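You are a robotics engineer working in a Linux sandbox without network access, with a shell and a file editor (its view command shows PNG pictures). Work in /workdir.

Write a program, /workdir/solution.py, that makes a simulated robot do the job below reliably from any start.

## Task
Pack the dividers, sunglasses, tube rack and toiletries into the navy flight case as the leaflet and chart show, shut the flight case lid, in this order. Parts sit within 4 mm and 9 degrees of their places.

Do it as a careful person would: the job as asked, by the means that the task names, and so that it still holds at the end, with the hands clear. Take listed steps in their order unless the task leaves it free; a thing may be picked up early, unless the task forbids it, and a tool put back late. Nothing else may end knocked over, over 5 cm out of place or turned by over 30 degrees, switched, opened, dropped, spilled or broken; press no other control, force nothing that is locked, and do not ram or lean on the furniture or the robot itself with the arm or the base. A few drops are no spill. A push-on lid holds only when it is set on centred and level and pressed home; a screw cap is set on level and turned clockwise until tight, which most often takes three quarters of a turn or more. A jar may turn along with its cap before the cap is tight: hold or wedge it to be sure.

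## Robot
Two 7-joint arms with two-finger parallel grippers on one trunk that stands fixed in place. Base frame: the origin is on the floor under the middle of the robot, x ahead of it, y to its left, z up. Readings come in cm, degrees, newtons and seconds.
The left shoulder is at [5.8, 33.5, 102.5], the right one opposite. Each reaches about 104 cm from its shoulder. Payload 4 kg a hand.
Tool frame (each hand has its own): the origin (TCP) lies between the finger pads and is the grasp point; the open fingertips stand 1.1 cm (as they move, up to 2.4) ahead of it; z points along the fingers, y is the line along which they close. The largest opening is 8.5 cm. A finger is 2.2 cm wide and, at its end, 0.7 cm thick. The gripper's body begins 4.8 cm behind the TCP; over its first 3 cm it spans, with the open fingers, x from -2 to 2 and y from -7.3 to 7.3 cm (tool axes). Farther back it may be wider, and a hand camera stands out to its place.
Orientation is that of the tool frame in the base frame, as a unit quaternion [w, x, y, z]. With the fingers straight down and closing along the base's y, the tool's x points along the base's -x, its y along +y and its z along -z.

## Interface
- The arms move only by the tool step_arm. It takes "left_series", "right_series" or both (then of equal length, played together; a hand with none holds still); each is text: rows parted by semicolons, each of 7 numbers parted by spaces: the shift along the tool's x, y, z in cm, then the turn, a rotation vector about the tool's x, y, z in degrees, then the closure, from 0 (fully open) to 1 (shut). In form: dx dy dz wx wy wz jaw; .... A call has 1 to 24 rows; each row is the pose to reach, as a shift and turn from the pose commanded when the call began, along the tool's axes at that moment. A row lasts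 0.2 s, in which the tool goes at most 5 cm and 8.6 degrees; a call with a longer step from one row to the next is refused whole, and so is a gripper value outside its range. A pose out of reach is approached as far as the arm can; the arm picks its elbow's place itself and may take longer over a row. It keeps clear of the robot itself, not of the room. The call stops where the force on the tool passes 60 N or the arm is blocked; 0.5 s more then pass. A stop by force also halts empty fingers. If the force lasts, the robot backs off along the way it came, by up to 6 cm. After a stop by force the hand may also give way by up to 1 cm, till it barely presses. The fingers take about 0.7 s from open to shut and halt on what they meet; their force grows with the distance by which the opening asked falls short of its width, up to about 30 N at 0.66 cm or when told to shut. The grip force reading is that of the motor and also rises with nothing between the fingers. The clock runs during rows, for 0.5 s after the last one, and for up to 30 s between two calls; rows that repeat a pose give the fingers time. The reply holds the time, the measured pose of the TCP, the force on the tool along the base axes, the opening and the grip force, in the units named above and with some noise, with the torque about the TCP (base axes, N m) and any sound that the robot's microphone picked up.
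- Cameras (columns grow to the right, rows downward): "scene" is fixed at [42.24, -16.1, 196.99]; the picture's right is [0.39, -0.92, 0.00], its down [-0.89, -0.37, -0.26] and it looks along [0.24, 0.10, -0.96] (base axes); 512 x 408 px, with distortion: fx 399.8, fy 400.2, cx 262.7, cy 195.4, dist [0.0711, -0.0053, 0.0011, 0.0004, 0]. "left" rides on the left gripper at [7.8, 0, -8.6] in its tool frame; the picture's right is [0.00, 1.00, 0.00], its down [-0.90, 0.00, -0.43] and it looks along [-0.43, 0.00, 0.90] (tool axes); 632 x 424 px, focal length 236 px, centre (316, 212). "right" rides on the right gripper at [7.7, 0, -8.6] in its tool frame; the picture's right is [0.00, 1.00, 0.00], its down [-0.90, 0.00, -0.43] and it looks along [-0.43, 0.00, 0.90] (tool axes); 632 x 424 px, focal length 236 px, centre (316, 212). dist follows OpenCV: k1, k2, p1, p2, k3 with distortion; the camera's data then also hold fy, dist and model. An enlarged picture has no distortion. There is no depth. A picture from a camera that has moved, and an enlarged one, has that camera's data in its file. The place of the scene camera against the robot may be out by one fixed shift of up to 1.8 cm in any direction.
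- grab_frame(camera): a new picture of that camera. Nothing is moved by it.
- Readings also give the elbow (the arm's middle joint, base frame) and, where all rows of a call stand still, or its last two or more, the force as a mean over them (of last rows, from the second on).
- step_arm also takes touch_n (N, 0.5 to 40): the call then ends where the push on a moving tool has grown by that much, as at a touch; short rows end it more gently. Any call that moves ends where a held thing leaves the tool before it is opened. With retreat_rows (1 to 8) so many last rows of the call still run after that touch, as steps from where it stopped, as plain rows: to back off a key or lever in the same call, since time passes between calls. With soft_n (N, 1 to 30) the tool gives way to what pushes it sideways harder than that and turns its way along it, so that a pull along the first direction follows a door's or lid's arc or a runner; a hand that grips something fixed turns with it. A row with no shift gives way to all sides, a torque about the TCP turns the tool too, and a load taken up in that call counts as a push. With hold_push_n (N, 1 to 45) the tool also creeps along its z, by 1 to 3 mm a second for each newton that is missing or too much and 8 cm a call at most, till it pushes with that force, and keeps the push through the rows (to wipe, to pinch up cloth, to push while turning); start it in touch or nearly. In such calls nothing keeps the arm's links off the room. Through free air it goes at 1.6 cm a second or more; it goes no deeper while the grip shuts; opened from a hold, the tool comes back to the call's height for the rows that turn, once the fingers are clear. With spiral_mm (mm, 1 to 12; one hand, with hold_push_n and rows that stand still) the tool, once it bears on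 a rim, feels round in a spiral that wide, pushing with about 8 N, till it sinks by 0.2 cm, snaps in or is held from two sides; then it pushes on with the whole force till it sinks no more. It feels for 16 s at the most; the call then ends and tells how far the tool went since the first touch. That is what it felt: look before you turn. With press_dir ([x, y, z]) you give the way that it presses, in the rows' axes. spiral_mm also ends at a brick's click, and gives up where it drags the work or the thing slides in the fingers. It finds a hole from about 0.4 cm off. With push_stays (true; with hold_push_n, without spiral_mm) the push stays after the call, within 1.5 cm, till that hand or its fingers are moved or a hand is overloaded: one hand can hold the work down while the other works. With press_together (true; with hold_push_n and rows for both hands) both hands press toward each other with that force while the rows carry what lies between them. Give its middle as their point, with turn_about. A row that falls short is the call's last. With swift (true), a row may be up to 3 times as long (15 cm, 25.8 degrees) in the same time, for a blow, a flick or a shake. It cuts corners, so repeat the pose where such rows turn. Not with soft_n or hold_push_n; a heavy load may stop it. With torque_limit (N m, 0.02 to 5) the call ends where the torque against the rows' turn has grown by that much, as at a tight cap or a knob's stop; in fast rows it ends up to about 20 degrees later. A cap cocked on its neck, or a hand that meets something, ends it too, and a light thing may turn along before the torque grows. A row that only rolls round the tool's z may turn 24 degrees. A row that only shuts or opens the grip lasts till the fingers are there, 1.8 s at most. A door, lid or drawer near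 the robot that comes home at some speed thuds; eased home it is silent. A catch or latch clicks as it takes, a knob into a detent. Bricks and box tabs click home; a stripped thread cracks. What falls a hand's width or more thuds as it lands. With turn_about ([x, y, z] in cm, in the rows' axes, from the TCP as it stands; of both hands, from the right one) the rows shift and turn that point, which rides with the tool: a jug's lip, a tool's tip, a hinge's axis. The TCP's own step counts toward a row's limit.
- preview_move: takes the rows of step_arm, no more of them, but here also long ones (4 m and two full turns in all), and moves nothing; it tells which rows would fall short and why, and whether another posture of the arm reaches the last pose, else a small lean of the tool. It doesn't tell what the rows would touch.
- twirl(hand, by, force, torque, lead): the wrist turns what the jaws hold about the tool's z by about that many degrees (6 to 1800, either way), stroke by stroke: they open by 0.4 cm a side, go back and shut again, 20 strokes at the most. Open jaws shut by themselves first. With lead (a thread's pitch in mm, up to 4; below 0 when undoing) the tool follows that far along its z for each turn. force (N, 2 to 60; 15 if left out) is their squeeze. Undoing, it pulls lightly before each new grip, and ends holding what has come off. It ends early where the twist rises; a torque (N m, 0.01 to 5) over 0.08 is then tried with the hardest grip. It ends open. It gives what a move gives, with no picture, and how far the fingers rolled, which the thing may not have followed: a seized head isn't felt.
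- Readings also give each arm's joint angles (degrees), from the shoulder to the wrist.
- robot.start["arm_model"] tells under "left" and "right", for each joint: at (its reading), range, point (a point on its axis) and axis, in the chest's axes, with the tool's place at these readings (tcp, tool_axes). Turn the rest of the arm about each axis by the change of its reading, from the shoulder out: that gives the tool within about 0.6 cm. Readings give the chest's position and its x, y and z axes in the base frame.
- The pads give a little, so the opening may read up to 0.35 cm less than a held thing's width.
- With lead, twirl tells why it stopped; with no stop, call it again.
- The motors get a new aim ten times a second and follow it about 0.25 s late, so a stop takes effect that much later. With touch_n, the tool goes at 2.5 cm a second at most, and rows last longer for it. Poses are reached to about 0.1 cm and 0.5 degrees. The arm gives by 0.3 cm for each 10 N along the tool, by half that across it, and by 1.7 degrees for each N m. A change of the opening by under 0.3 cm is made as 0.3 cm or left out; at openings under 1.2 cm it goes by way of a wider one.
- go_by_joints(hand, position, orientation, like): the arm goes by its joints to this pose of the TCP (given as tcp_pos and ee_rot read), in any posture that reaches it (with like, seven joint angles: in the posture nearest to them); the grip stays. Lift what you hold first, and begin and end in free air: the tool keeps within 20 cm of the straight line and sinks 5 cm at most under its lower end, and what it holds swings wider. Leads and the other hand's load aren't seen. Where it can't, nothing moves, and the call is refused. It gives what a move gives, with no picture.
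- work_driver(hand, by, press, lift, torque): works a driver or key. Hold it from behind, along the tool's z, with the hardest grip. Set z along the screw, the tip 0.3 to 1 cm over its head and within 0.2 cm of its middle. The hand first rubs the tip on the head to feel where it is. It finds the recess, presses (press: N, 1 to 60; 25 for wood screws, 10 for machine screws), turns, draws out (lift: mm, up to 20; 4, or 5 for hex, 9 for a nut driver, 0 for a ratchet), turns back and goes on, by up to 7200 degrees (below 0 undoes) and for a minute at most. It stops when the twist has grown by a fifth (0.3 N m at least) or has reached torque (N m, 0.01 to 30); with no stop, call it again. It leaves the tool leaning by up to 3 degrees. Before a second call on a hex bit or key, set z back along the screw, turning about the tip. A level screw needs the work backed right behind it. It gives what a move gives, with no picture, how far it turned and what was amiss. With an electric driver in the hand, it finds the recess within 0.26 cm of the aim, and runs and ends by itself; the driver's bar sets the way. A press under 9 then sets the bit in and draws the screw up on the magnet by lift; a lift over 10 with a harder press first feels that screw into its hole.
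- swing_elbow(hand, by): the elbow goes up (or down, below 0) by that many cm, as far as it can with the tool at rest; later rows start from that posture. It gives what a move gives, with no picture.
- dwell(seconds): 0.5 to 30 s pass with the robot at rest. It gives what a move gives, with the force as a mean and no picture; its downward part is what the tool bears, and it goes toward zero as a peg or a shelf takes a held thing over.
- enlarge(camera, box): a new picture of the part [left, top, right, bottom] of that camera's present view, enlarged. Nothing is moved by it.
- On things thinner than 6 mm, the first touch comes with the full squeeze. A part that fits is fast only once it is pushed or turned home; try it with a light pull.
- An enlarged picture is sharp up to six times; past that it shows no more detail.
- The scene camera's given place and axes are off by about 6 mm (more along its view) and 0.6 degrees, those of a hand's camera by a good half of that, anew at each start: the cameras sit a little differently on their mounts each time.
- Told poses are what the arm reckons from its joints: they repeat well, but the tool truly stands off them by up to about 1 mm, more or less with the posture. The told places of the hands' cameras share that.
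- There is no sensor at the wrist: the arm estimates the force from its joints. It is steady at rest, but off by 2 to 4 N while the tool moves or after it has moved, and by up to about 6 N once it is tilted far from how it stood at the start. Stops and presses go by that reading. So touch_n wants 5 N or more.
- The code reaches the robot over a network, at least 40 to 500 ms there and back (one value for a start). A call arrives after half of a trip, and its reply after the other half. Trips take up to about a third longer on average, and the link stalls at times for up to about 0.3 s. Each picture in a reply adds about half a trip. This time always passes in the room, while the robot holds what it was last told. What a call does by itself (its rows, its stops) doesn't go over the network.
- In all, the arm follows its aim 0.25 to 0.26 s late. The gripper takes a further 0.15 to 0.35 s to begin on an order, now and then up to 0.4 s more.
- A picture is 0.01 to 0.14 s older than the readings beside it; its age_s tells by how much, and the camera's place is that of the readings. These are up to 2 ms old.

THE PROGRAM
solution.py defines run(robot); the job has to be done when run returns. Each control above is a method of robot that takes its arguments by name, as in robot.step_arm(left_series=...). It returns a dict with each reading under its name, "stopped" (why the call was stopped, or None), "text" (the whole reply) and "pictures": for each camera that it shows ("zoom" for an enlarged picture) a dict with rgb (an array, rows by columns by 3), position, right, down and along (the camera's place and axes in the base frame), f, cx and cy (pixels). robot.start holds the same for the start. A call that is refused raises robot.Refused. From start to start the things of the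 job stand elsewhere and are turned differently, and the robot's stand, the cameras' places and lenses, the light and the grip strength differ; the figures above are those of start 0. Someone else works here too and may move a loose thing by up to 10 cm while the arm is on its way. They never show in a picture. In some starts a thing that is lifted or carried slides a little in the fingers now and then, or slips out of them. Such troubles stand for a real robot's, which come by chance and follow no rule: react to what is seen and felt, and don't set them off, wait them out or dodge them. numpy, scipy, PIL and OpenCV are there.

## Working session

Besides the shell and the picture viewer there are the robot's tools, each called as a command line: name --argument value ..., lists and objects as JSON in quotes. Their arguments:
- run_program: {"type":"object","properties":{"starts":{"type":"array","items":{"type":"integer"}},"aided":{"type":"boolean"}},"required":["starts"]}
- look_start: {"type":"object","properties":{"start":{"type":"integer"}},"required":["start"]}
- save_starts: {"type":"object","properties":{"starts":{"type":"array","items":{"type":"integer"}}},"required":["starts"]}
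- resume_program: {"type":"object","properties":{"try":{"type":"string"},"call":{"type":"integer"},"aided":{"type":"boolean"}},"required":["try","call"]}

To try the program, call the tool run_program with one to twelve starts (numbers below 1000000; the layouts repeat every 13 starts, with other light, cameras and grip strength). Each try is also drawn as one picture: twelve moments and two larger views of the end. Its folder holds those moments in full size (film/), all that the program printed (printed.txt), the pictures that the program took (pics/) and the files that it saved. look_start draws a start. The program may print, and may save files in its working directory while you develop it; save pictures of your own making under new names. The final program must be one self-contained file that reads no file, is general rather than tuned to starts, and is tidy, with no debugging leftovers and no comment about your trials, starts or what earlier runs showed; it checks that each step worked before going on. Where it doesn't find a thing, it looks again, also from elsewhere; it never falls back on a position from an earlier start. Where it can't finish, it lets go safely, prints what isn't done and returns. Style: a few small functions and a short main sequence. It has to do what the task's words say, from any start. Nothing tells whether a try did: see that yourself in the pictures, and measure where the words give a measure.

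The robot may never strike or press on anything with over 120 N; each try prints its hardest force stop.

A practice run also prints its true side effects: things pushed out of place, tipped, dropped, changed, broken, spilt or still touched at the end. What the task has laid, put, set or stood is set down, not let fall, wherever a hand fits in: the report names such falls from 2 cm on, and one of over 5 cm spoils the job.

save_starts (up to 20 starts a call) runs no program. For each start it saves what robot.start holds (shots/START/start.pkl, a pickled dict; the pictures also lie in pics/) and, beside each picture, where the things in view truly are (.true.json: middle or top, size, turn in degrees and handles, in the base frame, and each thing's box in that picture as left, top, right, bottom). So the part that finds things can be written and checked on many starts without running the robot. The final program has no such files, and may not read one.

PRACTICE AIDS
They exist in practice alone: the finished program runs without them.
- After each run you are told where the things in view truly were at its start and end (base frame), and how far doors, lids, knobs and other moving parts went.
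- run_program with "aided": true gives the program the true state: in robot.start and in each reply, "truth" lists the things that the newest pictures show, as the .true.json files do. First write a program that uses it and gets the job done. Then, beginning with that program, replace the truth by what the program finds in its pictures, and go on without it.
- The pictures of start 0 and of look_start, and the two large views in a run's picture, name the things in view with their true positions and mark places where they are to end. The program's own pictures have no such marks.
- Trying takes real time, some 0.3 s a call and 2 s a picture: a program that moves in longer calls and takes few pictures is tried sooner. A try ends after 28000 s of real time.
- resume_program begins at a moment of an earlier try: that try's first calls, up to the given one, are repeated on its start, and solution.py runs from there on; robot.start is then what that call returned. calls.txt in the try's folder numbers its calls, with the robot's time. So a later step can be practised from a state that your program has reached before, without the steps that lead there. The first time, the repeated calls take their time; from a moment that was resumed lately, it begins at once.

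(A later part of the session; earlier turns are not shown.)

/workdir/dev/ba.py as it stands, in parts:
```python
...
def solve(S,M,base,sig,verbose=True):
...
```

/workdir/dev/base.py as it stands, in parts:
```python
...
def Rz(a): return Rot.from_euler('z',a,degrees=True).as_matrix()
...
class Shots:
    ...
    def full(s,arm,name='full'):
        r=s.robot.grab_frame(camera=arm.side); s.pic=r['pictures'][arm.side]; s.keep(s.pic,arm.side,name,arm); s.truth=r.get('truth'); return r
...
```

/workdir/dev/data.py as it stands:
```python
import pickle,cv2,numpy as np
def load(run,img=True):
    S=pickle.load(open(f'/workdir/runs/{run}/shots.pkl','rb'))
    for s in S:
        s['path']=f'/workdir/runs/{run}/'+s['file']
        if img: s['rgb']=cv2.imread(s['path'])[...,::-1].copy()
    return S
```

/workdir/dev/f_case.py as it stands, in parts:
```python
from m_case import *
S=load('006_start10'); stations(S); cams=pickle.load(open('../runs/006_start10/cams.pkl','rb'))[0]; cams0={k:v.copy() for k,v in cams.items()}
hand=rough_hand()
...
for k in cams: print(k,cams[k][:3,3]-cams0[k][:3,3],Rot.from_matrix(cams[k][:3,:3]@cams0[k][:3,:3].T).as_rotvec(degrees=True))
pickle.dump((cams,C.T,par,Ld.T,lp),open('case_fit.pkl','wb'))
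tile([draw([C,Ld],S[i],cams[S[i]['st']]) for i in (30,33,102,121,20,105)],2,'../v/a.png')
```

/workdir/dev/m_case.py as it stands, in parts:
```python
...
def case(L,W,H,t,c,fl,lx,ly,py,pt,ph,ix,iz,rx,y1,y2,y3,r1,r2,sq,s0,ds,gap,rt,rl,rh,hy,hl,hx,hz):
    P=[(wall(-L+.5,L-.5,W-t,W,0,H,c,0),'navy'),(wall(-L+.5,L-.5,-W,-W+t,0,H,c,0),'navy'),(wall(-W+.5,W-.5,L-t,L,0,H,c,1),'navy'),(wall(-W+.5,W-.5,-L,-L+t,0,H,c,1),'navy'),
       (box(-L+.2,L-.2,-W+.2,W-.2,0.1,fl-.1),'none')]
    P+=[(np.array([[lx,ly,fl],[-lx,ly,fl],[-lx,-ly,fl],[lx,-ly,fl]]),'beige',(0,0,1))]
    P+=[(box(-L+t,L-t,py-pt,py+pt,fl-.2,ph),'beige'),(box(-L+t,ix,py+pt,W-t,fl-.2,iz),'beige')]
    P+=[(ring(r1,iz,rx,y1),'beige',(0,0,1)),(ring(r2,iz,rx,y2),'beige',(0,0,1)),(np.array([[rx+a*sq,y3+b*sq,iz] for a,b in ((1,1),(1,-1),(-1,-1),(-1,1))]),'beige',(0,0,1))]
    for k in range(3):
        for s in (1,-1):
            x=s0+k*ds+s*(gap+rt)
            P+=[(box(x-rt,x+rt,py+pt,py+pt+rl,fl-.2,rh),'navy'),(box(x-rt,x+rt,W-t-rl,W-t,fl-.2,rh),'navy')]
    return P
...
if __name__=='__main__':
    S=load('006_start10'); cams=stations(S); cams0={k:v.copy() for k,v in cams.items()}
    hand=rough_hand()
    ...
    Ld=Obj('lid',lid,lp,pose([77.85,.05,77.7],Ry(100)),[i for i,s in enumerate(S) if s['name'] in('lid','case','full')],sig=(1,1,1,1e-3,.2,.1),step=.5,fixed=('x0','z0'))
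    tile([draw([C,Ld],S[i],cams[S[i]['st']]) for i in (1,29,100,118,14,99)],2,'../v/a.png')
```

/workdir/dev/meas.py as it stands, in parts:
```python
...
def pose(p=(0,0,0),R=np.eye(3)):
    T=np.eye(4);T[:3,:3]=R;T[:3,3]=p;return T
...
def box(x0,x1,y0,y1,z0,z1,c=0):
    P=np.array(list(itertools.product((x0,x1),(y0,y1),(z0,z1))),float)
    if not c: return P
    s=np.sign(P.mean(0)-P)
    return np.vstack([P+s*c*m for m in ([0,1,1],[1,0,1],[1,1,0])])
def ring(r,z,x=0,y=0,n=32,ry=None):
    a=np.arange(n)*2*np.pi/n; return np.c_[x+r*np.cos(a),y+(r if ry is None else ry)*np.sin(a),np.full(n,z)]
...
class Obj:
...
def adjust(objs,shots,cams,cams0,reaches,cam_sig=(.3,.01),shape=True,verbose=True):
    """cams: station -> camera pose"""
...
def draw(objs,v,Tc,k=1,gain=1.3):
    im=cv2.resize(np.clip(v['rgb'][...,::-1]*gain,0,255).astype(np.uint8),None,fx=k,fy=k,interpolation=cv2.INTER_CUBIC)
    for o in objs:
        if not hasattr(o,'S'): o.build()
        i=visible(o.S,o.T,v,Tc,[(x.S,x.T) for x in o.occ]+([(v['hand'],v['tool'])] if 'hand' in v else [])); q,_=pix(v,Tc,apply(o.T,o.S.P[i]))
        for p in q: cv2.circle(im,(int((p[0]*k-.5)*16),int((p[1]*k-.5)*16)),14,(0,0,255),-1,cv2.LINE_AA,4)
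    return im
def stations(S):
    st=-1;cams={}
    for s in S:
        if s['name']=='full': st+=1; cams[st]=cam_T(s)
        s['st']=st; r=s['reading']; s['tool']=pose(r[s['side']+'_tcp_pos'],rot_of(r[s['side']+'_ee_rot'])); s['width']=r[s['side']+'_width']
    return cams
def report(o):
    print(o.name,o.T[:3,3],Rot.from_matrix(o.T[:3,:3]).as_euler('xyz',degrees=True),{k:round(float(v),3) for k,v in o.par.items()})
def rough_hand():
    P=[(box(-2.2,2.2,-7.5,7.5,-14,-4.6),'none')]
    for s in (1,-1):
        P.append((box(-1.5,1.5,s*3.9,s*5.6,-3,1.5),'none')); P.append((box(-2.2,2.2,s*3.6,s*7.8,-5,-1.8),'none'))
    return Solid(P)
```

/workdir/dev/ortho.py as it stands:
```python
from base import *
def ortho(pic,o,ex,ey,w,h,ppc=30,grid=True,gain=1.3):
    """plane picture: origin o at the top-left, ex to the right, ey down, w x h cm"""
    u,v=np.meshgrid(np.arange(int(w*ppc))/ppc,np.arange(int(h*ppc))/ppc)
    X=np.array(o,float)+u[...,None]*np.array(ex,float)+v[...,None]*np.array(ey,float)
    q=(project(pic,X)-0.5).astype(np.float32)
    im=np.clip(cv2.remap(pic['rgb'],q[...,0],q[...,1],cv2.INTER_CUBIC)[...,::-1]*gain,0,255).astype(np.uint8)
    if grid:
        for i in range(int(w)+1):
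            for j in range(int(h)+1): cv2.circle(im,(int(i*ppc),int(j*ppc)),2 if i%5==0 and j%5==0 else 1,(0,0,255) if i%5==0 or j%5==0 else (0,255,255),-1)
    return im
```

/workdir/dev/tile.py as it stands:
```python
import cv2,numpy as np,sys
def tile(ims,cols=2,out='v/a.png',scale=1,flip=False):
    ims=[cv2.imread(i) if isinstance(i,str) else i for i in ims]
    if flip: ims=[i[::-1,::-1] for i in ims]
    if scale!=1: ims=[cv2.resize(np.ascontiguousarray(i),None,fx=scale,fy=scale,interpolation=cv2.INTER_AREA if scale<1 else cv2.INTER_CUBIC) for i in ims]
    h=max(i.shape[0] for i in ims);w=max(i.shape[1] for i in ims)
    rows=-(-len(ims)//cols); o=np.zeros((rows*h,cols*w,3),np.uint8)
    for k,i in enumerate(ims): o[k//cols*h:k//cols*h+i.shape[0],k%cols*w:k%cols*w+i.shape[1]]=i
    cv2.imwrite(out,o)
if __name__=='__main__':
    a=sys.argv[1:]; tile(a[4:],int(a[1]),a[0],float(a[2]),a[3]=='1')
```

View /workdir/v/a.png

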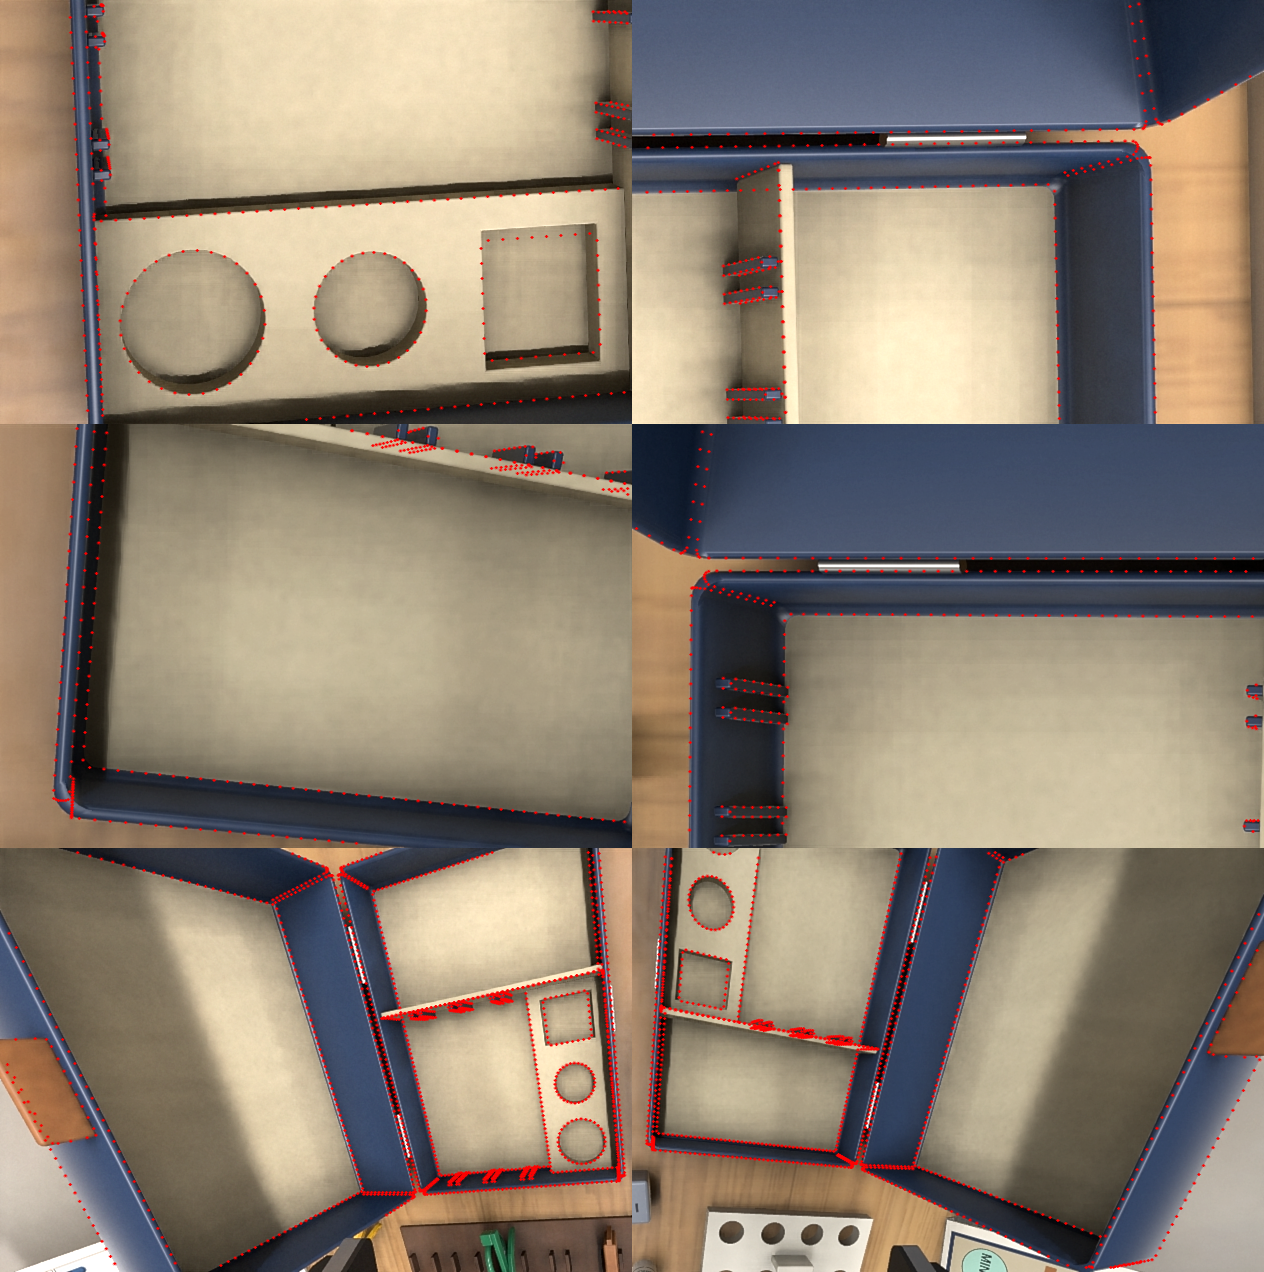

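```bash
cd /workdir/dev; sed -i 's/\[rx+a\*sq,y3+b\*sq,iz\]/[rx+a*hy,y3+b*sq,iz]/' m_case.py; cat > f_case2.py <<'EOF'
from m_case import *
S=load('006_start10'); stations(S); cams,CT,par,LT,lp=pickle.load(open('case_fit.pkl','rb')); cams0=pickle.load(open('../runs/006_start10/cams.pkl','rb'))[0]
hand=rough_hand()
for s in S: s['hand']=hand
par.update(py=-2.9,pt=.2,hy=2.0,rx=-6.05,t=.5,H=4.05,fl=.7,rl=.45)
C=Obj('case',case,par,CT,[i for i,s in enumerate(S) if s['name'].startswith('case')],sig=(1,1,1e-3,1e-4,1e-4,.1),step=.3)
Ld=Obj('lid',lid,lp,LT,[i for i,s in enumerate(S) if s['name'] in('lid','case','full')],sig=(1,1,1,1e-3,.2,.1),step=.5,fixed=('x0','z0'))
C.occ=[Ld];Ld.occ=[C]
adjust([C,Ld],S,cams,cams0,[.1,.1,.08,.06,.06,.05,.05],cam_sig=(.03,.001))
report(C);report(Ld)
pickle.dump((cams,C.T,par,Ld.T,lp),open('case_fit2.pkl','wb'))
tile([draw([C,Ld],S[i],cams[S[i]['st']]) for i in (32,19,34,123,46,136)],2,'../v/a.png')
EOF
time python3 f_case2.py
```

```text
reach 0.1 n 21954 median 0.0279
reach 0.1 n 22325 median 0.0215
reach 0.08 n 22221 median 0.0181
reach 0.06 n 22358 median 0.0173
reach 0.06 n 22220 median 0.0168
reach 0.05 n 22146 median 0.0165
reach 0.05 n 22071 median 0.0162
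case [67.906 -0.018 74.   ] [ 0.001 -0.001  0.13 ] {'L': 9.589, 'W': 13.469, 'H': 4.175, 't': 0.41, 'c': 0.278, 'fl': 0.7, 'lx': 8.851, 'ly': 12.717, 'py': -2.89, 'pt': 0.188, 'ph': 3.688, 'ix': -3.019, 'iz': 1.611, 'rx': -6.103, 'y1': 10.377, 'y2': 5.188, 'y3': 0.002, 'r1': 2.087, 'r2': 1.684, 'sq': 1.785, 's0': -1.058, 'ds': 3.594, 'gap': 0.266, 'rt': 0.141, 'rl': 0.476, 'rh': 3.513, 'hy': 2.079, 'hl': 0.0, 'hx': 0.0, 'hz': 0.0}
lid [77.698 -0.005 78.08 ] [ 179.95    79.65  -179.967] {'L': 9.565, 'W': 13.434, 'D': 6.921, 't': 0.339, 'c': 0.233, 'z0': 0.0, 'li': 6.494, 'lx': 9.168, 'ly': 12.735, 'x0': 0.2, 'tw': 2.16, 't0': 0.378, 't1': 1.442, 'tt': 1.231}
real	0m5.196s
user	0m8.658s
sys	0m0.343s
```

View /workdir/v/a.png

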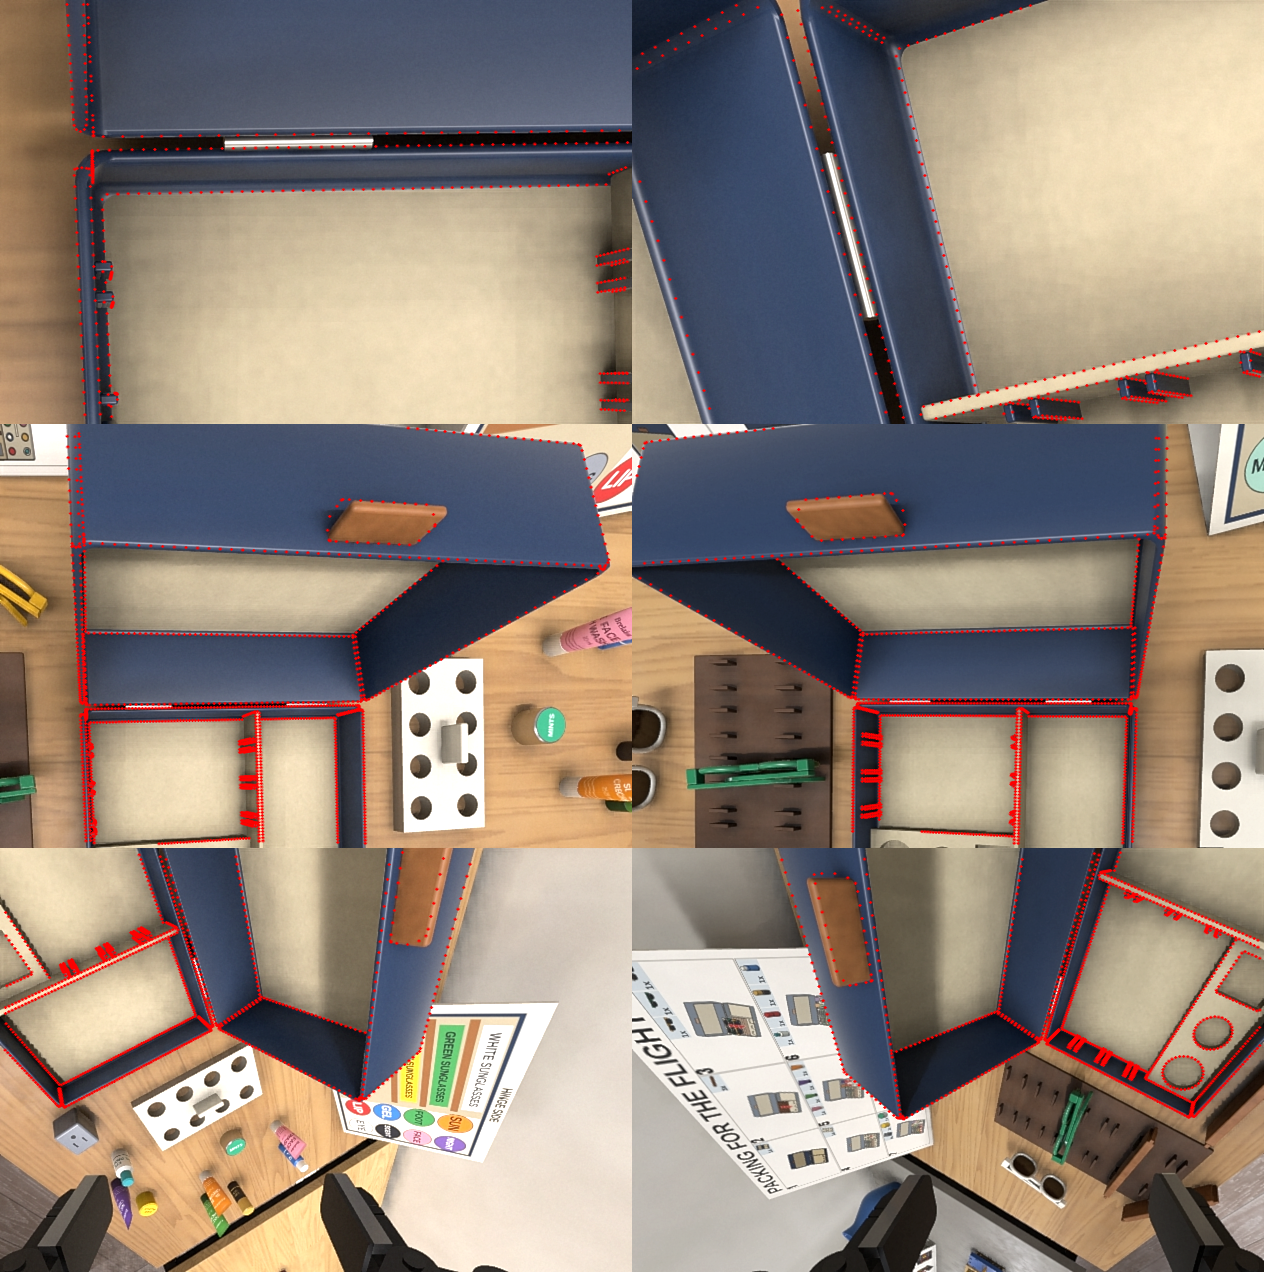

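```bash
cd /workdir/dev; cat > o_sun.py <<'EOF'
from ortho import *; from meas import *
S=load('006_start10'); stations(S); cams=pickle.load(open('case_fit2.pkl','rb'))[0]
def fix(s):
    T=cams[s['st']]; d=dict(s); d.update(position=T[:3,3],right=T[:3,0],down=T[:3,1],along=T[:3,2]); return d
def face(i,c,yaw,y):
    R=Rz(yaw); return ortho(fix(S[i]),np.array(c)+R@[-8,y,6],R[:,0],[0,0,-1],16,7,45)
def top(i,c,yaw,z):
    R=Rz(yaw); return ortho(fix(S[i]),np.array(c)+R@[-8,3,z],R[:,0],-R[:,1],16,7,45)
w=[71.8,41.4,74];y=[89.9,22.1,74];g=[70.3,24.4,74.6]
tile([face(38,w,-12,-.75),face(24,w,-12,-.75),face(67,y,55,.9),face(79,y,55,.9),top(65,w,-12,4.5),top(53,g,95,4.5)],2,'../v/a.png')
EOF
python3 o_sun.py
```

```text
(no output)
```

View /workdir/v/a.png

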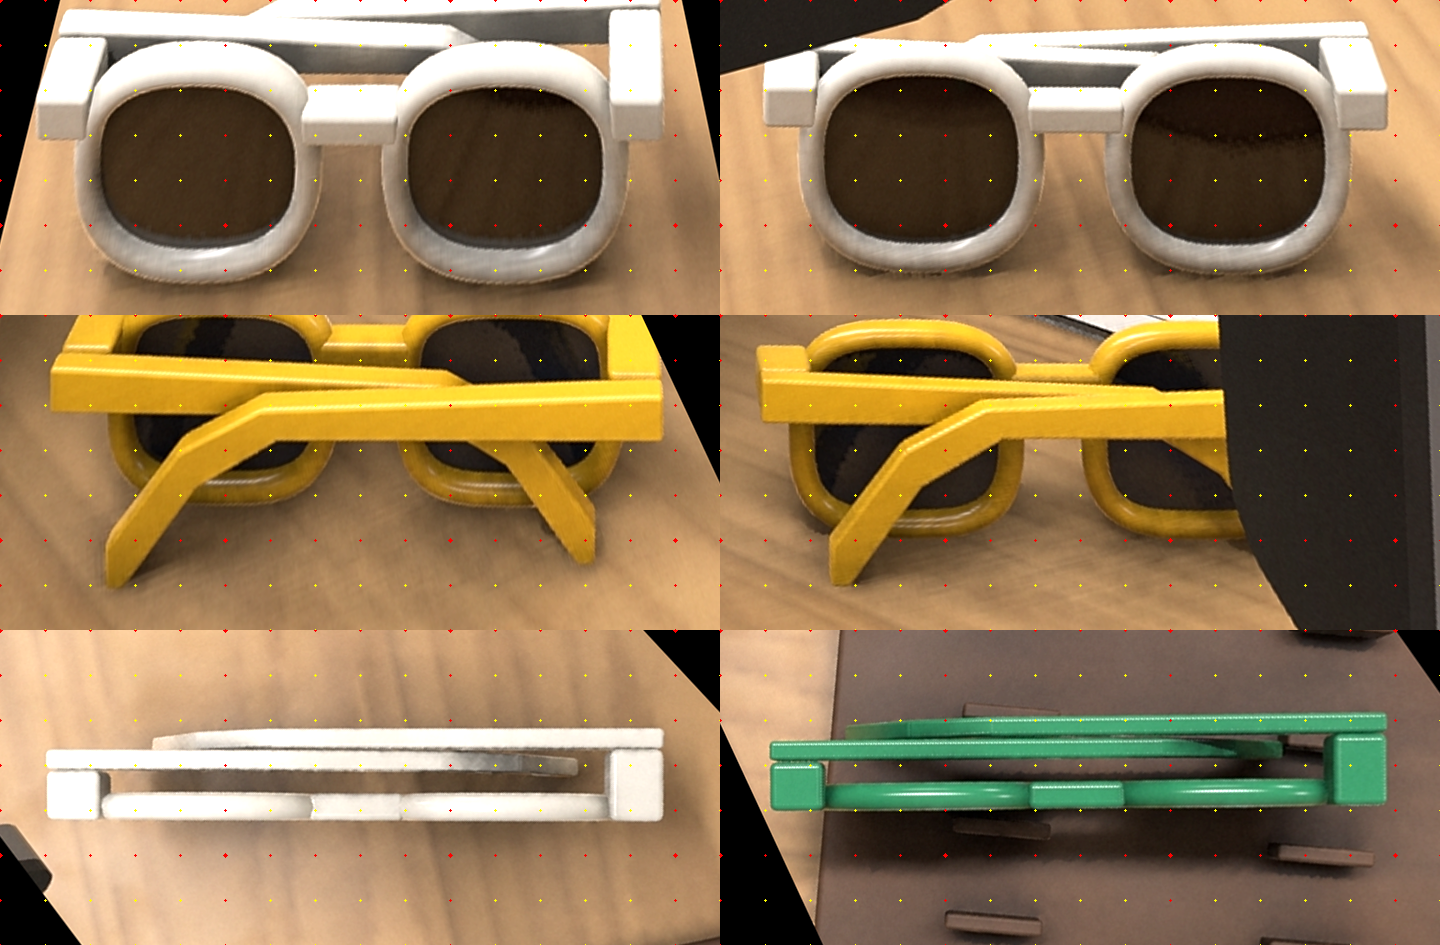

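```bash
cd /workdir/dev; cat > m_parts.py <<'EOF'
from meas import *
def divider(bl,t,h,c,tl,tt,z0,z1):
    return [(box(-bl,bl,-t,t,0,h,c),'tan'),(box(bl-.05,tl,-tt,tt,z0,z1),'tan'),(box(-tl,-bl+.05,-tt,tt,z0,z1),'tan')]
def rack(L,W,h,x1,x2,y,r,hl,ht,hh,c):
    return [(box(-L,L,-W,W,0,h),'cream'),(box(-hl,hl,-ht,ht,h-.2,hh,c),'cream')]+[(ring(r,h,x,yy),'cream',(0,0,1)) for x in(-x2,-x1,x1,x2) for yy in(-y,y)]
def tube(r,ch,H,w,t,r1,a2,b2,a3,b3,c):
    z2=ch+(H-ch)/3;z3=ch+(H-ch)*2/3
    return [(np.vstack([ring(r-c,0),ring(r,c),ring(r,ch)]),'cap'),(np.vstack([ring(r1,ch),ring(a2,z2,ry=b2),ring(a3,z3,ry=b3),ring(w,H,ry=t,n=8)]),'body')]
def bottle(r,h1,h2,r2,rc,H,c):
    return [(np.vstack([ring(r-.08,0),ring(r,.08),ring(r,h1),ring(r2,h2)]),'body'),(np.vstack([ring(rc,h2),ring(rc,H-c),ring(rc-c,H)]),'cap')]
def pot(r,H,c,rl):
    return [(np.vstack([ring(r,0),ring(r,H-c),ring(r-c,H)]),'body'),(ring(rl,H),'top',(0,0,1))]
def plug(a,b,H,c,px,pr,sx,sy,sl,sw):
    return [(box(-a,a,-b,b,0,H,c),'grey'),(ring(pr,H,px,0,12),'dark',(0,0,1))]+[(np.array([[sx+i*sl,y+j*sw,H] for i,j in((1,1),(1,-1),(-1,-1),(-1,1))]),'dark',(0,0,1)) for y in(sy,-sy)]
def oval(cx,a,b,y,e,cz=2.5,n=28):
    t=(np.arange(n)+.5)*2*np.pi/n; return np.c_[cx+a*np.sign(np.cos(t))*abs(np.cos(t))**e,np.full(n,y),cz+b*np.sign(np.sin(t))*abs(np.sin(t))**e]
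def slab(pts,y0,y1): return np.array([(x,y,z) for x,z in pts for y in(y0,y1)])
def glasses(cx,a,b,cz,e,rr,la,lb,yf,bx,bz0,bz1,hx,X,hz0,hz1,y1,y2,tt,tz0,tz1,kx,kz0,kz1,mx,mz,ex,ez,fx):
    P=[]
    for s,y in((1,y2),(-1,y1)):
        P+=[(np.vstack([oval(s*cx,a,b,yf+rr*.6,e,cz),oval(s*cx,a,b,yf+rr*1.4,e,cz),oval(s*cx,a-rr*.7,b-rr*.7,yf,e,cz),oval(s*cx,a-rr*.7,b-rr*.7,yf+2*rr,e,cz)]),'frame')]
        P+=[(box(s*hx,s*X,yf,y-.03,hz0,hz1,.05),'frame'),(slab([(s*X,tz0),(s*X,tz1),(-s*kx,kz1),(-s*(kx-.2),kz0)],y,y+tt),'frame'),
            (slab([(-s*kx,kz1),(-s*(kx-.2),kz0),(-s*mx,mz),(-s*(mx-.4),mz-.65)],y,y+tt),'frame'),(slab([(-s*mx,mz),(-s*(mx-.4),mz-.65),(-s*ex,ez),(-s*ex,0),(-s*fx,0)],y,y+tt),'frame')]
    return P+[(box(-bx,bx,yf,yf+2*rr-.03,bz0,bz1,.05),'frame')]
EOF
cat > f_parts.py <<'EOF'
from m_parts import *; from m_case import case,lid
S=load('006_start10'); stations(S); cams,CT,par,LT,lp=pickle.load(open('case_fit2.pkl','rb')); cams0=dict(cams)
hand=rough_hand()
for s in S: s['hand']=hand
def V(n): return [i for i,s in enumerate(S) if n in s['name']]
def P(x,y,z,yaw): return pose([x,y,z],Rz(yaw))
dp=dict(bl=7.25,t=.55,h=3.,c=.1,tl=7.8,tt=.16,z0=0.,z1=2.8)
O=[Obj('div1',divider,dp,P(60.2,27,74.6,-90),V('divider1')),Obj('div2',divider,dp,P(54.8,8.9,74,90),V('divider2')),
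   Obj('rack',rack,dict(L=9.1,W=4.9,h=2.,x1=2.25,x2=6.75,y=2.75,r=1.3,hl=1.9,ht=.35,hh=4.,c=.08),P(73.7,-24.6,74,0),V('rack'))]
tp=lambda H:dict(r=1.2,ch=1.7,H=H,w=1.65,t=.08,r1=1.2,a2=1.35,b2=.95,a3=1.5,b3=.55,c=.08)
for n,x,y,yaw,H in(('sun cream',68.5,-42.3,26,8.7),('night',55.9,-32.2,52,8.1),('foot',66.4,-48.8,-140,8.7),('face',84.7,-40,-136,8.1)):
    O.append(Obj(n,tube,tp(H),P(x,y,74,yaw),V(n),crease=False,step=.15))
rs=(1,1,1e-3,1e-4,1e-4,1e-3)
O+=[Obj('gel',bottle,dict(r=1.2,h1=5.4,h2=5.8,r2=.8,rc=.8,H=7.4,c=.1),P(85.5,-47.2,74,0),V('gel'),rs,step=.15),
    Obj('perfume',bottle,dict(r=1.2,h1=4.3,h2=4.5,r2=1.15,rc=1.15,H=7.2,c=.1),P(72.3,-50.3,74,0),V('perfume'),rs,step=.15),
    Obj('eye',bottle,dict(r=1.2,h1=3.8,h2=4.2,r2=.8,rc=.7,H=6.,c=.1),P(58.9,-27,74,0),V('eye'),rs,step=.15),
    Obj('mint',pot,dict(r=2.,H=2.6,c=.08,rl=1.8),P(75.4,-36.7,74,0),V('mint'),rs,step=.15),
    Obj('ear',pot,dict(r=1.6,H=3.,c=.08,rl=1.45),P(57.3,-39,74,0),V('earplug'),rs,step=.15),
    Obj('plug',plug,dict(a=2.,b=1.7,H=3.6,c=.15,px=-.7,pr=.28,sx=.5,sy=.65,sl=.35,sw=.1),P(56.6,-19.4,74,-97),[i for i,s in enumerate(S) if s['name']=='plug'],step=.15)]
gp=lambda e:dict(cx=3.4,a=2.7,b=2.5,cz=2.5,e=e,rr=.3,la=0,lb=0,yf=-1.05,bx=1.,bz0=3.3,bz1=4.1,hx=5.75,X=6.9,hz0=3.3,hz1=4.25,y1=.15,y2=.65,tt=.4,tz0=3.2,tz1=4.3,kx=2.2,kz0=3.25,kz1=4.,mx=4.,mz=2.85,ex=5.6,ez=.9,fx=5.2)
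for n,x,y,z,yaw,e in(('white',71.8,41.4,74,-12,.8),('green',70.3,24.4,74.6,95,.9),('yellow',89.9,22.1,74,55,.6)):
    O.append(Obj(n,glasses,gp(e),P(x,y,z,yaw),V(n),sig=(1,1,1e-3,.02,.02,.2),fixed=('yf',),step=.2))
if len(sys.argv)>1:
  adjust(O,S,cams,cams0,[.3,.3,.2],cam_sig=(.002,.00005),shape=False)
  adjust(O,S,cams,cams0,[.3,.2,.2,.15,.1,.1,.08,.06,.06],cam_sig=(.02,.0005))
  for o in O: report(o)
  pickle.dump([(o.name,o.T,o.par) for o in O],open('parts_fit.pkl','wb'))
D={o.name:o for o in O}
tile([draw([D[n]],S[i],cams[S[i]['st']]) for n,i in (('div2',76),('div1',51),('rack',140),('sun cream',175),('night',159),('gel',145),('perfume',146),('eye',181),('plug',150),('mint',182),('white',38),('yellow',67))],3,'../v/a.png',.8)
EOF
time python3 f_parts.py 1
```

```text
reach 0.3 n 17131 median 0.0912
reach 0.3 n 17124 median 0.0649
reach 0.2 n 16989 median 0.0498
reach 0.3 n 17086 median 0.0532
reach 0.2 n 16858 median 0.0197
reach 0.2 n 16788 median 0.0128
reach 0.15 n 16765 median 0.0112
reach 0.1 n 16585 median 0.0099
reach 0.1 n 16900 median 0.0092
reach 0.08 n 16867 median 0.0087
reach 0.06 n 16774 median 0.0084
reach 0.06 n 16822 median 0.0082
div1 [60.069 26.903 74.6  ] [ -0.    0.  -89.9] {'bl': 7.335, 't': 0.545, 'h': 3.311, 'c': 0.297, 'tl': 7.802, 'tt': 0.206, 'z0': 0.373, 'z1': 3.159}
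div2 [54.682  8.802 74.   ] [-0.     0.    90.557] {'bl': 7.335, 't': 0.545, 'h': 3.311, 'c': 0.297, 'tl': 7.802, 'tt': 0.206, 'z0': 0.373, 'z1': 3.159}
rack [ 73.619 -24.556  74.   ] [ 0.    -0.     0.353] {'L': 9.103, 'W': 4.909, 'h': 1.572, 'x1': 2.198, 'x2': 6.596, 'y': 2.798, 'r': 1.278, 'hl': 1.974, 'ht': 0.361, 'hh': 4.053, 'c': 0.067}
sun cream [ 68.438 -42.239  74.   ] [ 0.    -0.    25.605] {'r': 1.206, 'ch': 2.002, 'H': 8.724, 'w': 1.774, 't': 0.098, 'r1': 1.203, 'a2': 1.27, 'b2': 0.92, 'a3': 1.5, 'b3': 0.55, 'c': 0.191}
night [ 55.842 -32.219  74.   ] [ 0.    -0.    51.926] {'r': 1.188, 'ch': 1.968, 'H': 8.13, 'w': 1.785, 't': 0.096, 'r1': 1.21, 'a2': 1.337, 'b2': 0.86, 'a3': 1.502, 'b3': 0.563, 'c': 0.165}
foot [ 66.424 -48.746  74.   ] [  -0.       0.    -139.039] {'r': 1.174, 'ch': 1.977, 'H': 8.751, 'w': 1.733, 't': 0.101, 'r1': 1.226, 'a2': 1.327, 'b2': 0.883, 'a3': 1.5, 'b3': 0.55, 'c': 0.115}
face [ 84.608 -39.915  74.   ] [   0.       0.    -137.705] {'r': 1.209, 'ch': 2.009, 'H': 8.14, 'w': 1.795, 't': 0.083, 'r1': 1.217, 'a2': 1.138, 'b2': 0.975, 'a3': 1.508, 'b3': 0.647, 'c': 0.217}
gel [ 85.492 -47.076  74.   ] [-0. -0. -0.] {'r': 1.194, 'h1': 5.562, 'h2': 5.827, 'r2': 0.8, 'rc': 0.908, 'H': 7.37, 'c': 0.13}
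perfume [ 72.328 -50.237  74.   ] [ 0. -0. -0.] {'r': 1.183, 'h1': 4.339, 'h2': 4.654, 'r2': 1.203, 'rc': 1.193, 'H': 7.245, 'c': 0.15}
eye [ 58.865 -26.992  74.   ] [-0. -0.  0.] {'r': 1.213, 'h1': 3.867, 'h2': 4.267, 'r2': 0.8, 'rc': 0.785, 'H': 5.996, 'c': 0.123}
mint [ 75.375 -36.593  74.   ] [ 0. -0.  0.] {'r': 1.98, 'H': 2.693, 'c': 0.208, 'rl': 1.796}
ear [ 57.233 -38.993  74.   ] [ 0. -0.  0.] {'r': 1.558, 'H': 2.866, 'c': -0.043, 'rl': 1.602}
plug [ 56.805 -19.282  74.   ] [ -0.     -0.    -98.362] {'a': 1.929, 'b': 1.881, 'H': 3.444, 'c': 0.208, 'px': -0.546, 'pr': 0.33, 'sx': 0.619, 'sy': 0.88, 'sl': 0.422, 'sw': 0.041}
white [71.642 41.343 74.   ] [  0.751   0.026 -12.135] {'cx': 3.381, 'a': 2.724, 'b': 2.504, 'cz': 2.62, 'e': 0.796, 'rr': 0.301, 'la': 0.0, 'lb': 0.0, 'yf': -1.05, 'bx': 1.008, 'bz0': 3.364, 'bz1': 4.011, 'hx': 5.702, 'X': 6.861, 'hz0': 3.465, 'hz1': 4.337, 'y1': 0.089, 'y2': 0.593, 'tt': 0.411, 'tz0': 3.468, 'tz1': 4.391, 'kx': 2.017, 'kz0': 3.413, 'kz1': 4.011, 'mx': 3.917, 'mz': 3.006, 'ex': 5.444, 'ez': 0.767, 'fx': 5.038}
green [70.18  24.341 74.6  ] [ 0.24  -0.102 95.624] {'cx': 3.382, 'a': 2.66, 'b': 2.521, 'cz': 2.637, 'e': 0.988, 'rr': 0.306, 'la': 0.0, 'lb': 0.0, 'yf': -1.05, 'bx': 1.047, 'bz0': 3.335, 'bz1': 3.997, 'hx': 5.708, 'X': 6.865, 'hz0': 3.456, 'hz1': 4.378, 'y1': 0.117, 'y2': 0.607, 'tt': 0.4, 'tz0': 3.502, 'tz1': 4.43, 'kx': 1.884, 'kz0': 3.418, 'kz1': 4.09, 'mx': 3.763, 'mz': 3.092, 'ex': 5.367, 'ez': 1.038, 'fx': 5.169}
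yellow [89.649 22.076 74.   ] [ 0.306  0.104 55.162] {'cx': 3.394, 'a': 2.695, 'b': 2.48, 'cz': 2.627, 'e': 0.663, 'rr': 0.286, 'la': 0.0, 'lb': 0.0, 'yf': -1.05, 'bx': 0.891, 'bz0': 3.453, 'bz1': 3.997, 'hx': 5.731, 'X': 6.856, 'hz0': 3.419, 'hz1': 4.393, 'y1': 0.073, 'y2': 0.578, 'tt': 0.417, 'tz0': 3.478, 'tz1': 4.381, 'kx': 1.88, 'kz0': 3.418, 'kz1': 4.056, 'mx': 3.744, 'mz': 3.088, 'ex': 5.344, 'ez': 1.075, 'fx': 5.15}
real	0m8.224s
user	0m14.508s
sys	0m0.378s
```

View /workdir/v/a.png

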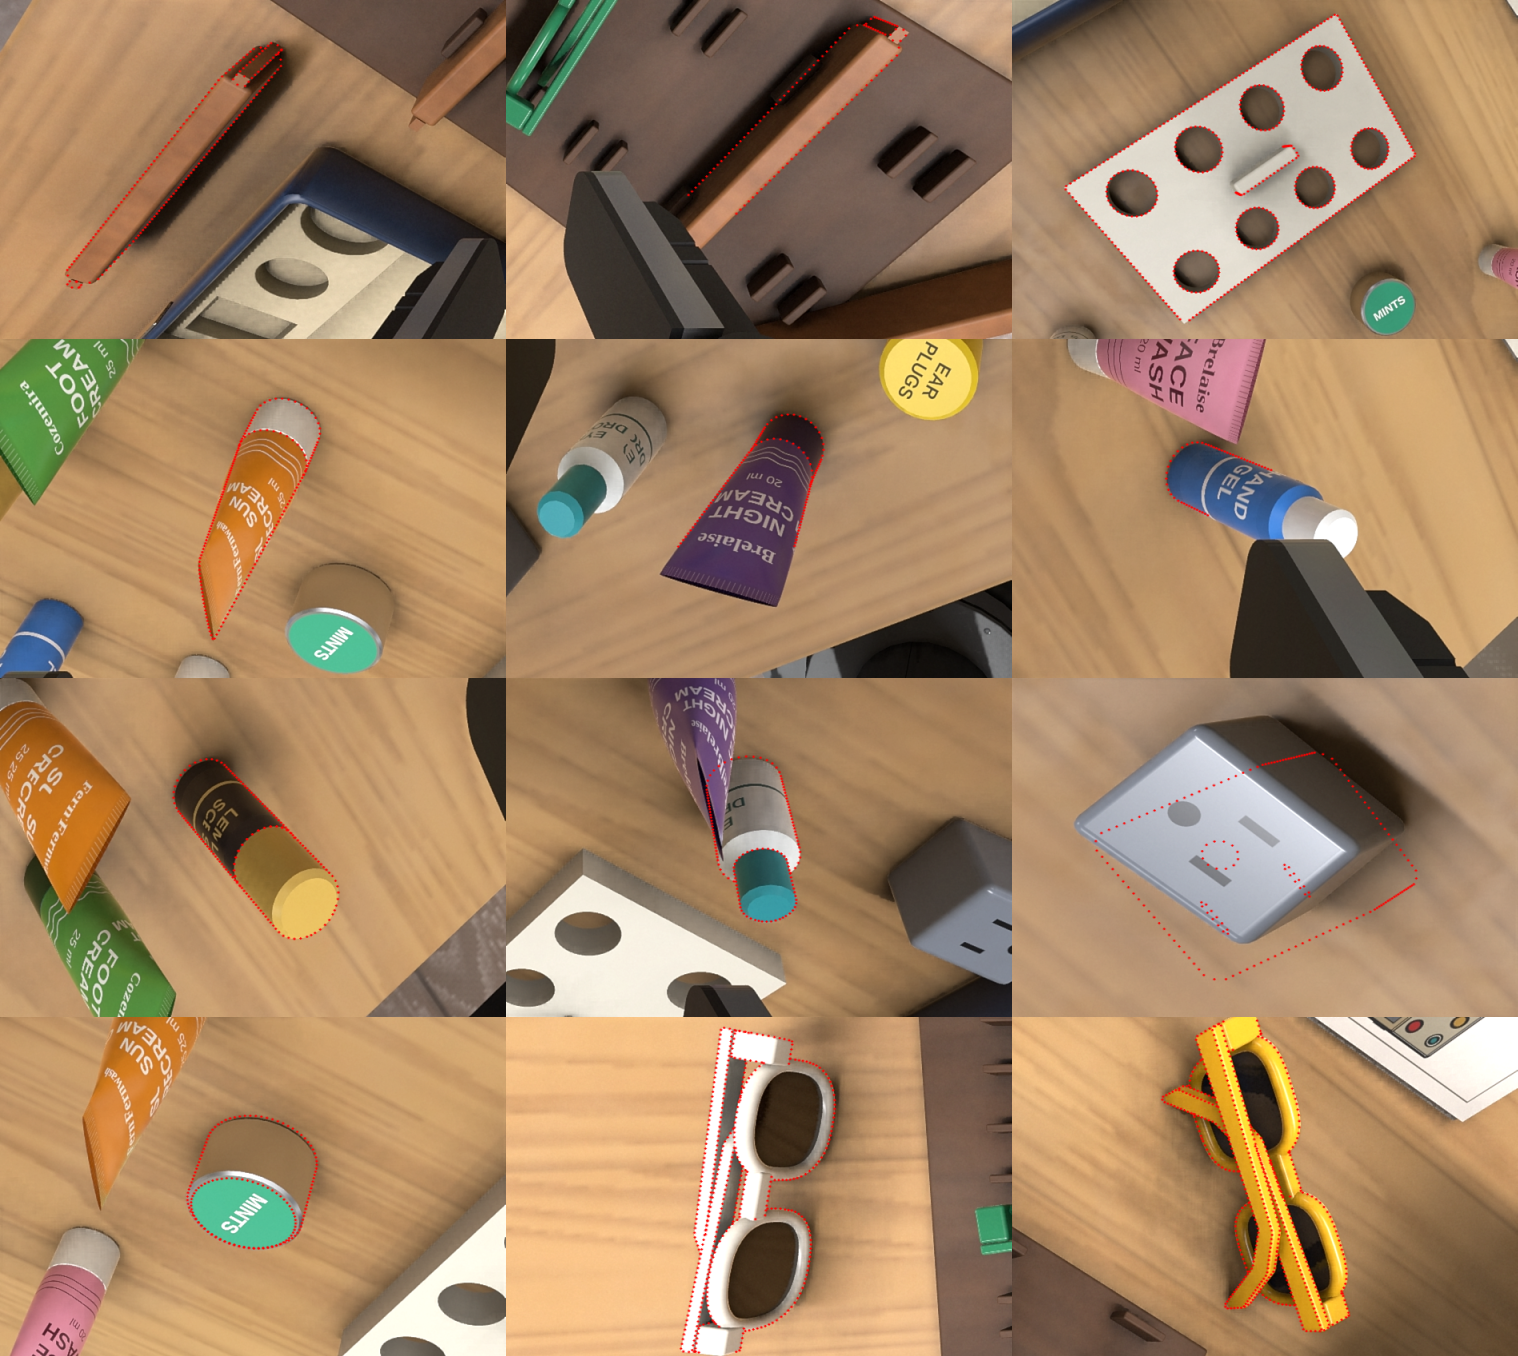

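```bash
cd /workdir/dev; python3 - <<'EOF'
s=open('f_parts.py').read()
s=s.replace("if len(sys.argv)>1:","""for o,(n,T,p) in zip(O,pickle.load(open('parts_fit.pkl','rb'))):
    o.T=T;o.T0=T.copy();o.sig=np.array(o.sig);o.sig[2]=.2
    if 'H' in o.par: o.fixed=('H',)
    if n.startswith('div'): o.fixed=('h',); o.T[2,3]+=.1
    if n=='rack': o.par.update(p); o.par['hh']=4.; o.fixed=('hh',)
    if n in('white','green','yellow'): o.par.update(p); o.par.update(b=2.5,cz=2.5); o.fixed=('yf','cz')
    if n=='plug': o.T=P(57.1,-18.9,74,-80); o.T0=o.T.copy(); o.fixed=(); o.par.update(a=2,b=1.7,H=4.)
from ba import gap
def tri(obs):
    A=np.zeros((3,3));b=np.zeros(3)
    for i,q in obs:
        v=S[i];T=cams[v['st']];d=T[:3,:3]@[(q[0]-v['cx'])/v['f'],(q[1]-v['cy'])/v['f'],1];d/=np.linalg.norm(d);M=np.eye(3)-np.outer(d,d);A+=M;b+=M@T[:3,3]
    return np.linalg.solve(A,b)
def dark(i):
    g=cv2.GaussianBlur(S[i]['rgb'].astype(np.float32).mean(2),(0,0),2); bh=cv2.morphologyEx(g,cv2.MORPH_BLACKHAT,np.ones((45,45))); rgb=S[i]['rgb'].astype(int)
    m=cv2.morphologyEx(((bh>18)&(rgb[...,2]>=rgb[...,0]-6)).astype(np.uint8),cv2.MORPH_OPEN,np.ones((4,4))); n,l,st,c=cv2.connectedComponentsWithStats(m); return [(st[k,4],c[k].round(1)) for k in range(1,n) if 60<st[k,4]<2000]
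for i in (98,116,131,150,184): print(i,dark(i))
tile([S[i]['path'] for i in (98,116,131,150,184,167)],3,'../v/b.png',.8)
if len(sys.argv)>1:""").replace("open('parts_fit.pkl','wb')","open('parts_fit2.pkl','wb')")
open('f_parts2.py','w').write(s)
EOF
python3 f_parts2.py 1 | grep -v reach
```

```text
98 [(np.int32(481), array([317.5, 211.1])), (np.int32(614), array([377.9, 223.3])), (np.int32(635), array([576.7, 267.5])), (np.int32(445), array([333. , 266.5])), (np.int32(145), array([  2.3, 382.5]))]
116 [(np.int32(548), array([315.5, 185.8])), (np.int32(400), array([349.2, 231.1])), (np.int32(396), array([289.6, 234.9])), (np.int32(64), array([245.3, 388.3])), (np.int32(156), array([221.6, 416.7])), (np.int32(122), array([158.7, 417.8]))]
131 [(np.int32(1605), array([86.6, 34.6])), (np.int32(953), array([103.6,  85.2])), (np.int32(455), array([521.3,  13. ])), (np.int32(509), array([567.2,  61.9])), (np.int32(98), array([74.9, 87.4])), (np.int32(616), array([594.6, 100.7])), (np.int32(239), array([319.1, 196.3])), (np.int32(408), array([274.4, 223.6])), (np.int32(288), array([324.3, 247.5]))]
150 [(np.int32(274), array([254.2,  71.6])), (np.int32(1028), array([215.7, 170.6])), (np.int32(594), array([309.1, 192.3])), (np.int32(703), array([248.1, 241.8])), (np.int32(728), array([330.1, 301. ]))]
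184 [(np.int32(647), array([  5.7, 166.7])), (np.int32(70), array([472. , 241.2])), (np.int32(435), array([355.9, 249.9])), (np.int32(406), array([303.5, 285.9])), (np.int32(552), array([376.2, 288.4])), (np.int32(97), array([408.4, 321.3])), (np.int32(296), array([ 13.3, 418.5]))]
div1 [60.071 26.9   74.781] [ -0.      0.    -89.904] {'bl': 7.295, 't': 0.547, 'h': 3.0, 'c': 0.159, 'tl': 7.801, 'tt': 0.206, 'z0': 0.215, 'z1': 2.993}
div2 [54.683  8.805 74.16 ] [-0.     0.    90.555] {'bl': 7.295, 't': 0.547, 'h': 3.0, 'c': 0.159, 'tl': 7.801, 'tt': 0.206, 'z0': 0.215, 'z1': 2.993}
rack [ 73.603 -24.559  74.117] [ 0.    -0.     0.354] {'L': 9.095, 'W': 4.906, 'h': 1.504, 'x1': 2.196, 'x2': 6.589, 'y': 2.795, 'r': 1.276, 'hl': 1.98, 'ht': 0.36, 'hh': 4.0, 'c': 0.079}
sun cream [ 68.429 -42.223  74.056] [ 0.    -0.    25.632] {'r': 1.205, 'ch': 1.992, 'H': 8.7, 'w': 1.772, 't': 0.101, 'r1': 1.202, 'a2': 1.261, 'b2': 0.917, 'a3': 1.5, 'b3': 0.55, 'c': 0.186}
night [ 55.847 -32.213  74.036] [ 0.    -0.    51.871] {'r': 1.187, 'ch': 1.967, 'H': 8.1, 'w': 1.782, 't': 0.109, 'r1': 1.206, 'a2': 1.348, 'b2': 0.875, 'a3': 1.511, 'b3': 0.588, 'c': 0.174}
foot [ 66.418 -48.722  74.042] [  -0.       0.    -139.074] {'r': 1.173, 'ch': 1.979, 'H': 8.7, 'w': 1.73, 't': 0.154, 'r1': 1.224, 'a2': 1.35, 'b2': 0.95, 'a3': 1.5, 'b3': 0.55, 'c': 0.12}
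face [ 84.58  -39.899  74.078] [   0.       0.    -137.735] {'r': 1.207, 'ch': 1.984, 'H': 8.1, 'w': 1.792, 't': 0.085, 'r1': 1.217, 'a2': 1.255, 'b2': 0.971, 'a3': 1.51, 'b3': 0.646, 'c': 0.192}
gel [ 85.447 -47.049  74.118] [-0. -0. -0.] {'r': 1.2, 'h1': 5.485, 'h2': 5.77, 'r2': 0.8, 'rc': 0.906, 'H': 7.4, 'c': 0.224}
perfume [ 72.314 -50.21   74.125] [ 0. -0. -0.] {'r': 1.192, 'h1': 4.353, 'h2': 4.57, 'r2': 1.2, 'rc': 1.191, 'H': 7.2, 'c': 0.196}
eye [ 58.867 -26.99   74.167] [-0. -0.  0.] {'r': 1.214, 'h1': 3.735, 'h2': 4.14, 'r2': 0.8, 'rc': 0.784, 'H': 6.0, 'c': 0.256}
mint [ 75.353 -36.581  74.142] [ 0. -0.  0.] {'r': 1.988, 'H': 2.6, 'c': 0.213, 'rl': 1.794}
ear [ 57.238 -38.978  74.177] [ 0. -0.  0.] {'r': 1.583, 'H': 3.0, 'c': 0.234, 'rl': 1.416}
plug [ 57.199 -18.477  74.026] [  0.      0.    -82.943] {'a': 1.978, 'b': 1.659, 'H': 3.691, 'c': 0.161, 'px': -0.766, 'pr': 0.283, 'sx': 0.385, 'sy': 0.645, 'sl': 0.401, 'sw': 0.101}
white [71.644 41.346 74.121] [  0.851   0.003 -12.152] {'cx': 3.38, 'a': 2.723, 'b': 2.509, 'cz': 2.5, 'e': 0.795, 'rr': 0.301, 'la': 0.0, 'lb': 0.0, 'yf': -1.05, 'bx': 1.008, 'bz0': 3.247, 'bz1': 3.895, 'hx': 5.7, 'X': 6.859, 'hz0': 3.349, 'hz1': 4.224, 'y1': 0.087, 'y2': 0.59, 'tt': 0.412, 'tz0': 3.354, 'tz1': 4.278, 'kx': 2.008, 'kz0': 3.298, 'kz1': 3.897, 'mx': 3.742, 'mz': 2.989, 'ex': 5.388, 'ez': 0.833, 'fx': 4.879}
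green [70.179 24.34  74.743] [ 0.247 -0.11  95.623] {'cx': 3.384, 'a': 2.644, 'b': 2.518, 'cz': 2.5, 'e': 0.98, 'rr': 0.306, 'la': 0.0, 'lb': 0.0, 'yf': -1.05, 'bx': 1.046, 'bz0': 3.202, 'bz1': 3.86, 'hx': 5.706, 'X': 6.867, 'hz0': 3.324, 'hz1': 4.239, 'y1': 0.121, 'y2': 0.617, 'tt': 0.393, 'tz0': 3.363, 'tz1': 4.291, 'kx': 1.882, 'kz0': 3.286, 'kz1': 3.959, 'mx': 3.756, 'mz': 2.966, 'ex': 5.369, 'ez': 0.906, 'fx': 5.061}
yellow [89.645 22.075 74.137] [ 0.327  0.132 55.151] {'cx': 3.392, 'a': 2.696, 'b': 2.475, 'cz': 2.5, 'e': 0.665, 'rr': 0.295, 'la': 0.0, 'lb': 0.0, 'yf': -1.05, 'bx': 0.878, 'bz0': 3.313, 'bz1': 3.863, 'hx': 5.73, 'X': 6.855, 'hz0': 3.287, 'hz1': 4.258, 'y1': 0.072, 'y2': 0.578, 'tt': 0.418, 'tz0': 3.342, 'tz1': 4.244, 'kx': 1.879, 'kz0': 3.283, 'kz1': 3.919, 'mx': 3.745, 'mz': 2.951, 'ex': 5.347, 'ez': 0.928, 'fx': 5.047}
```

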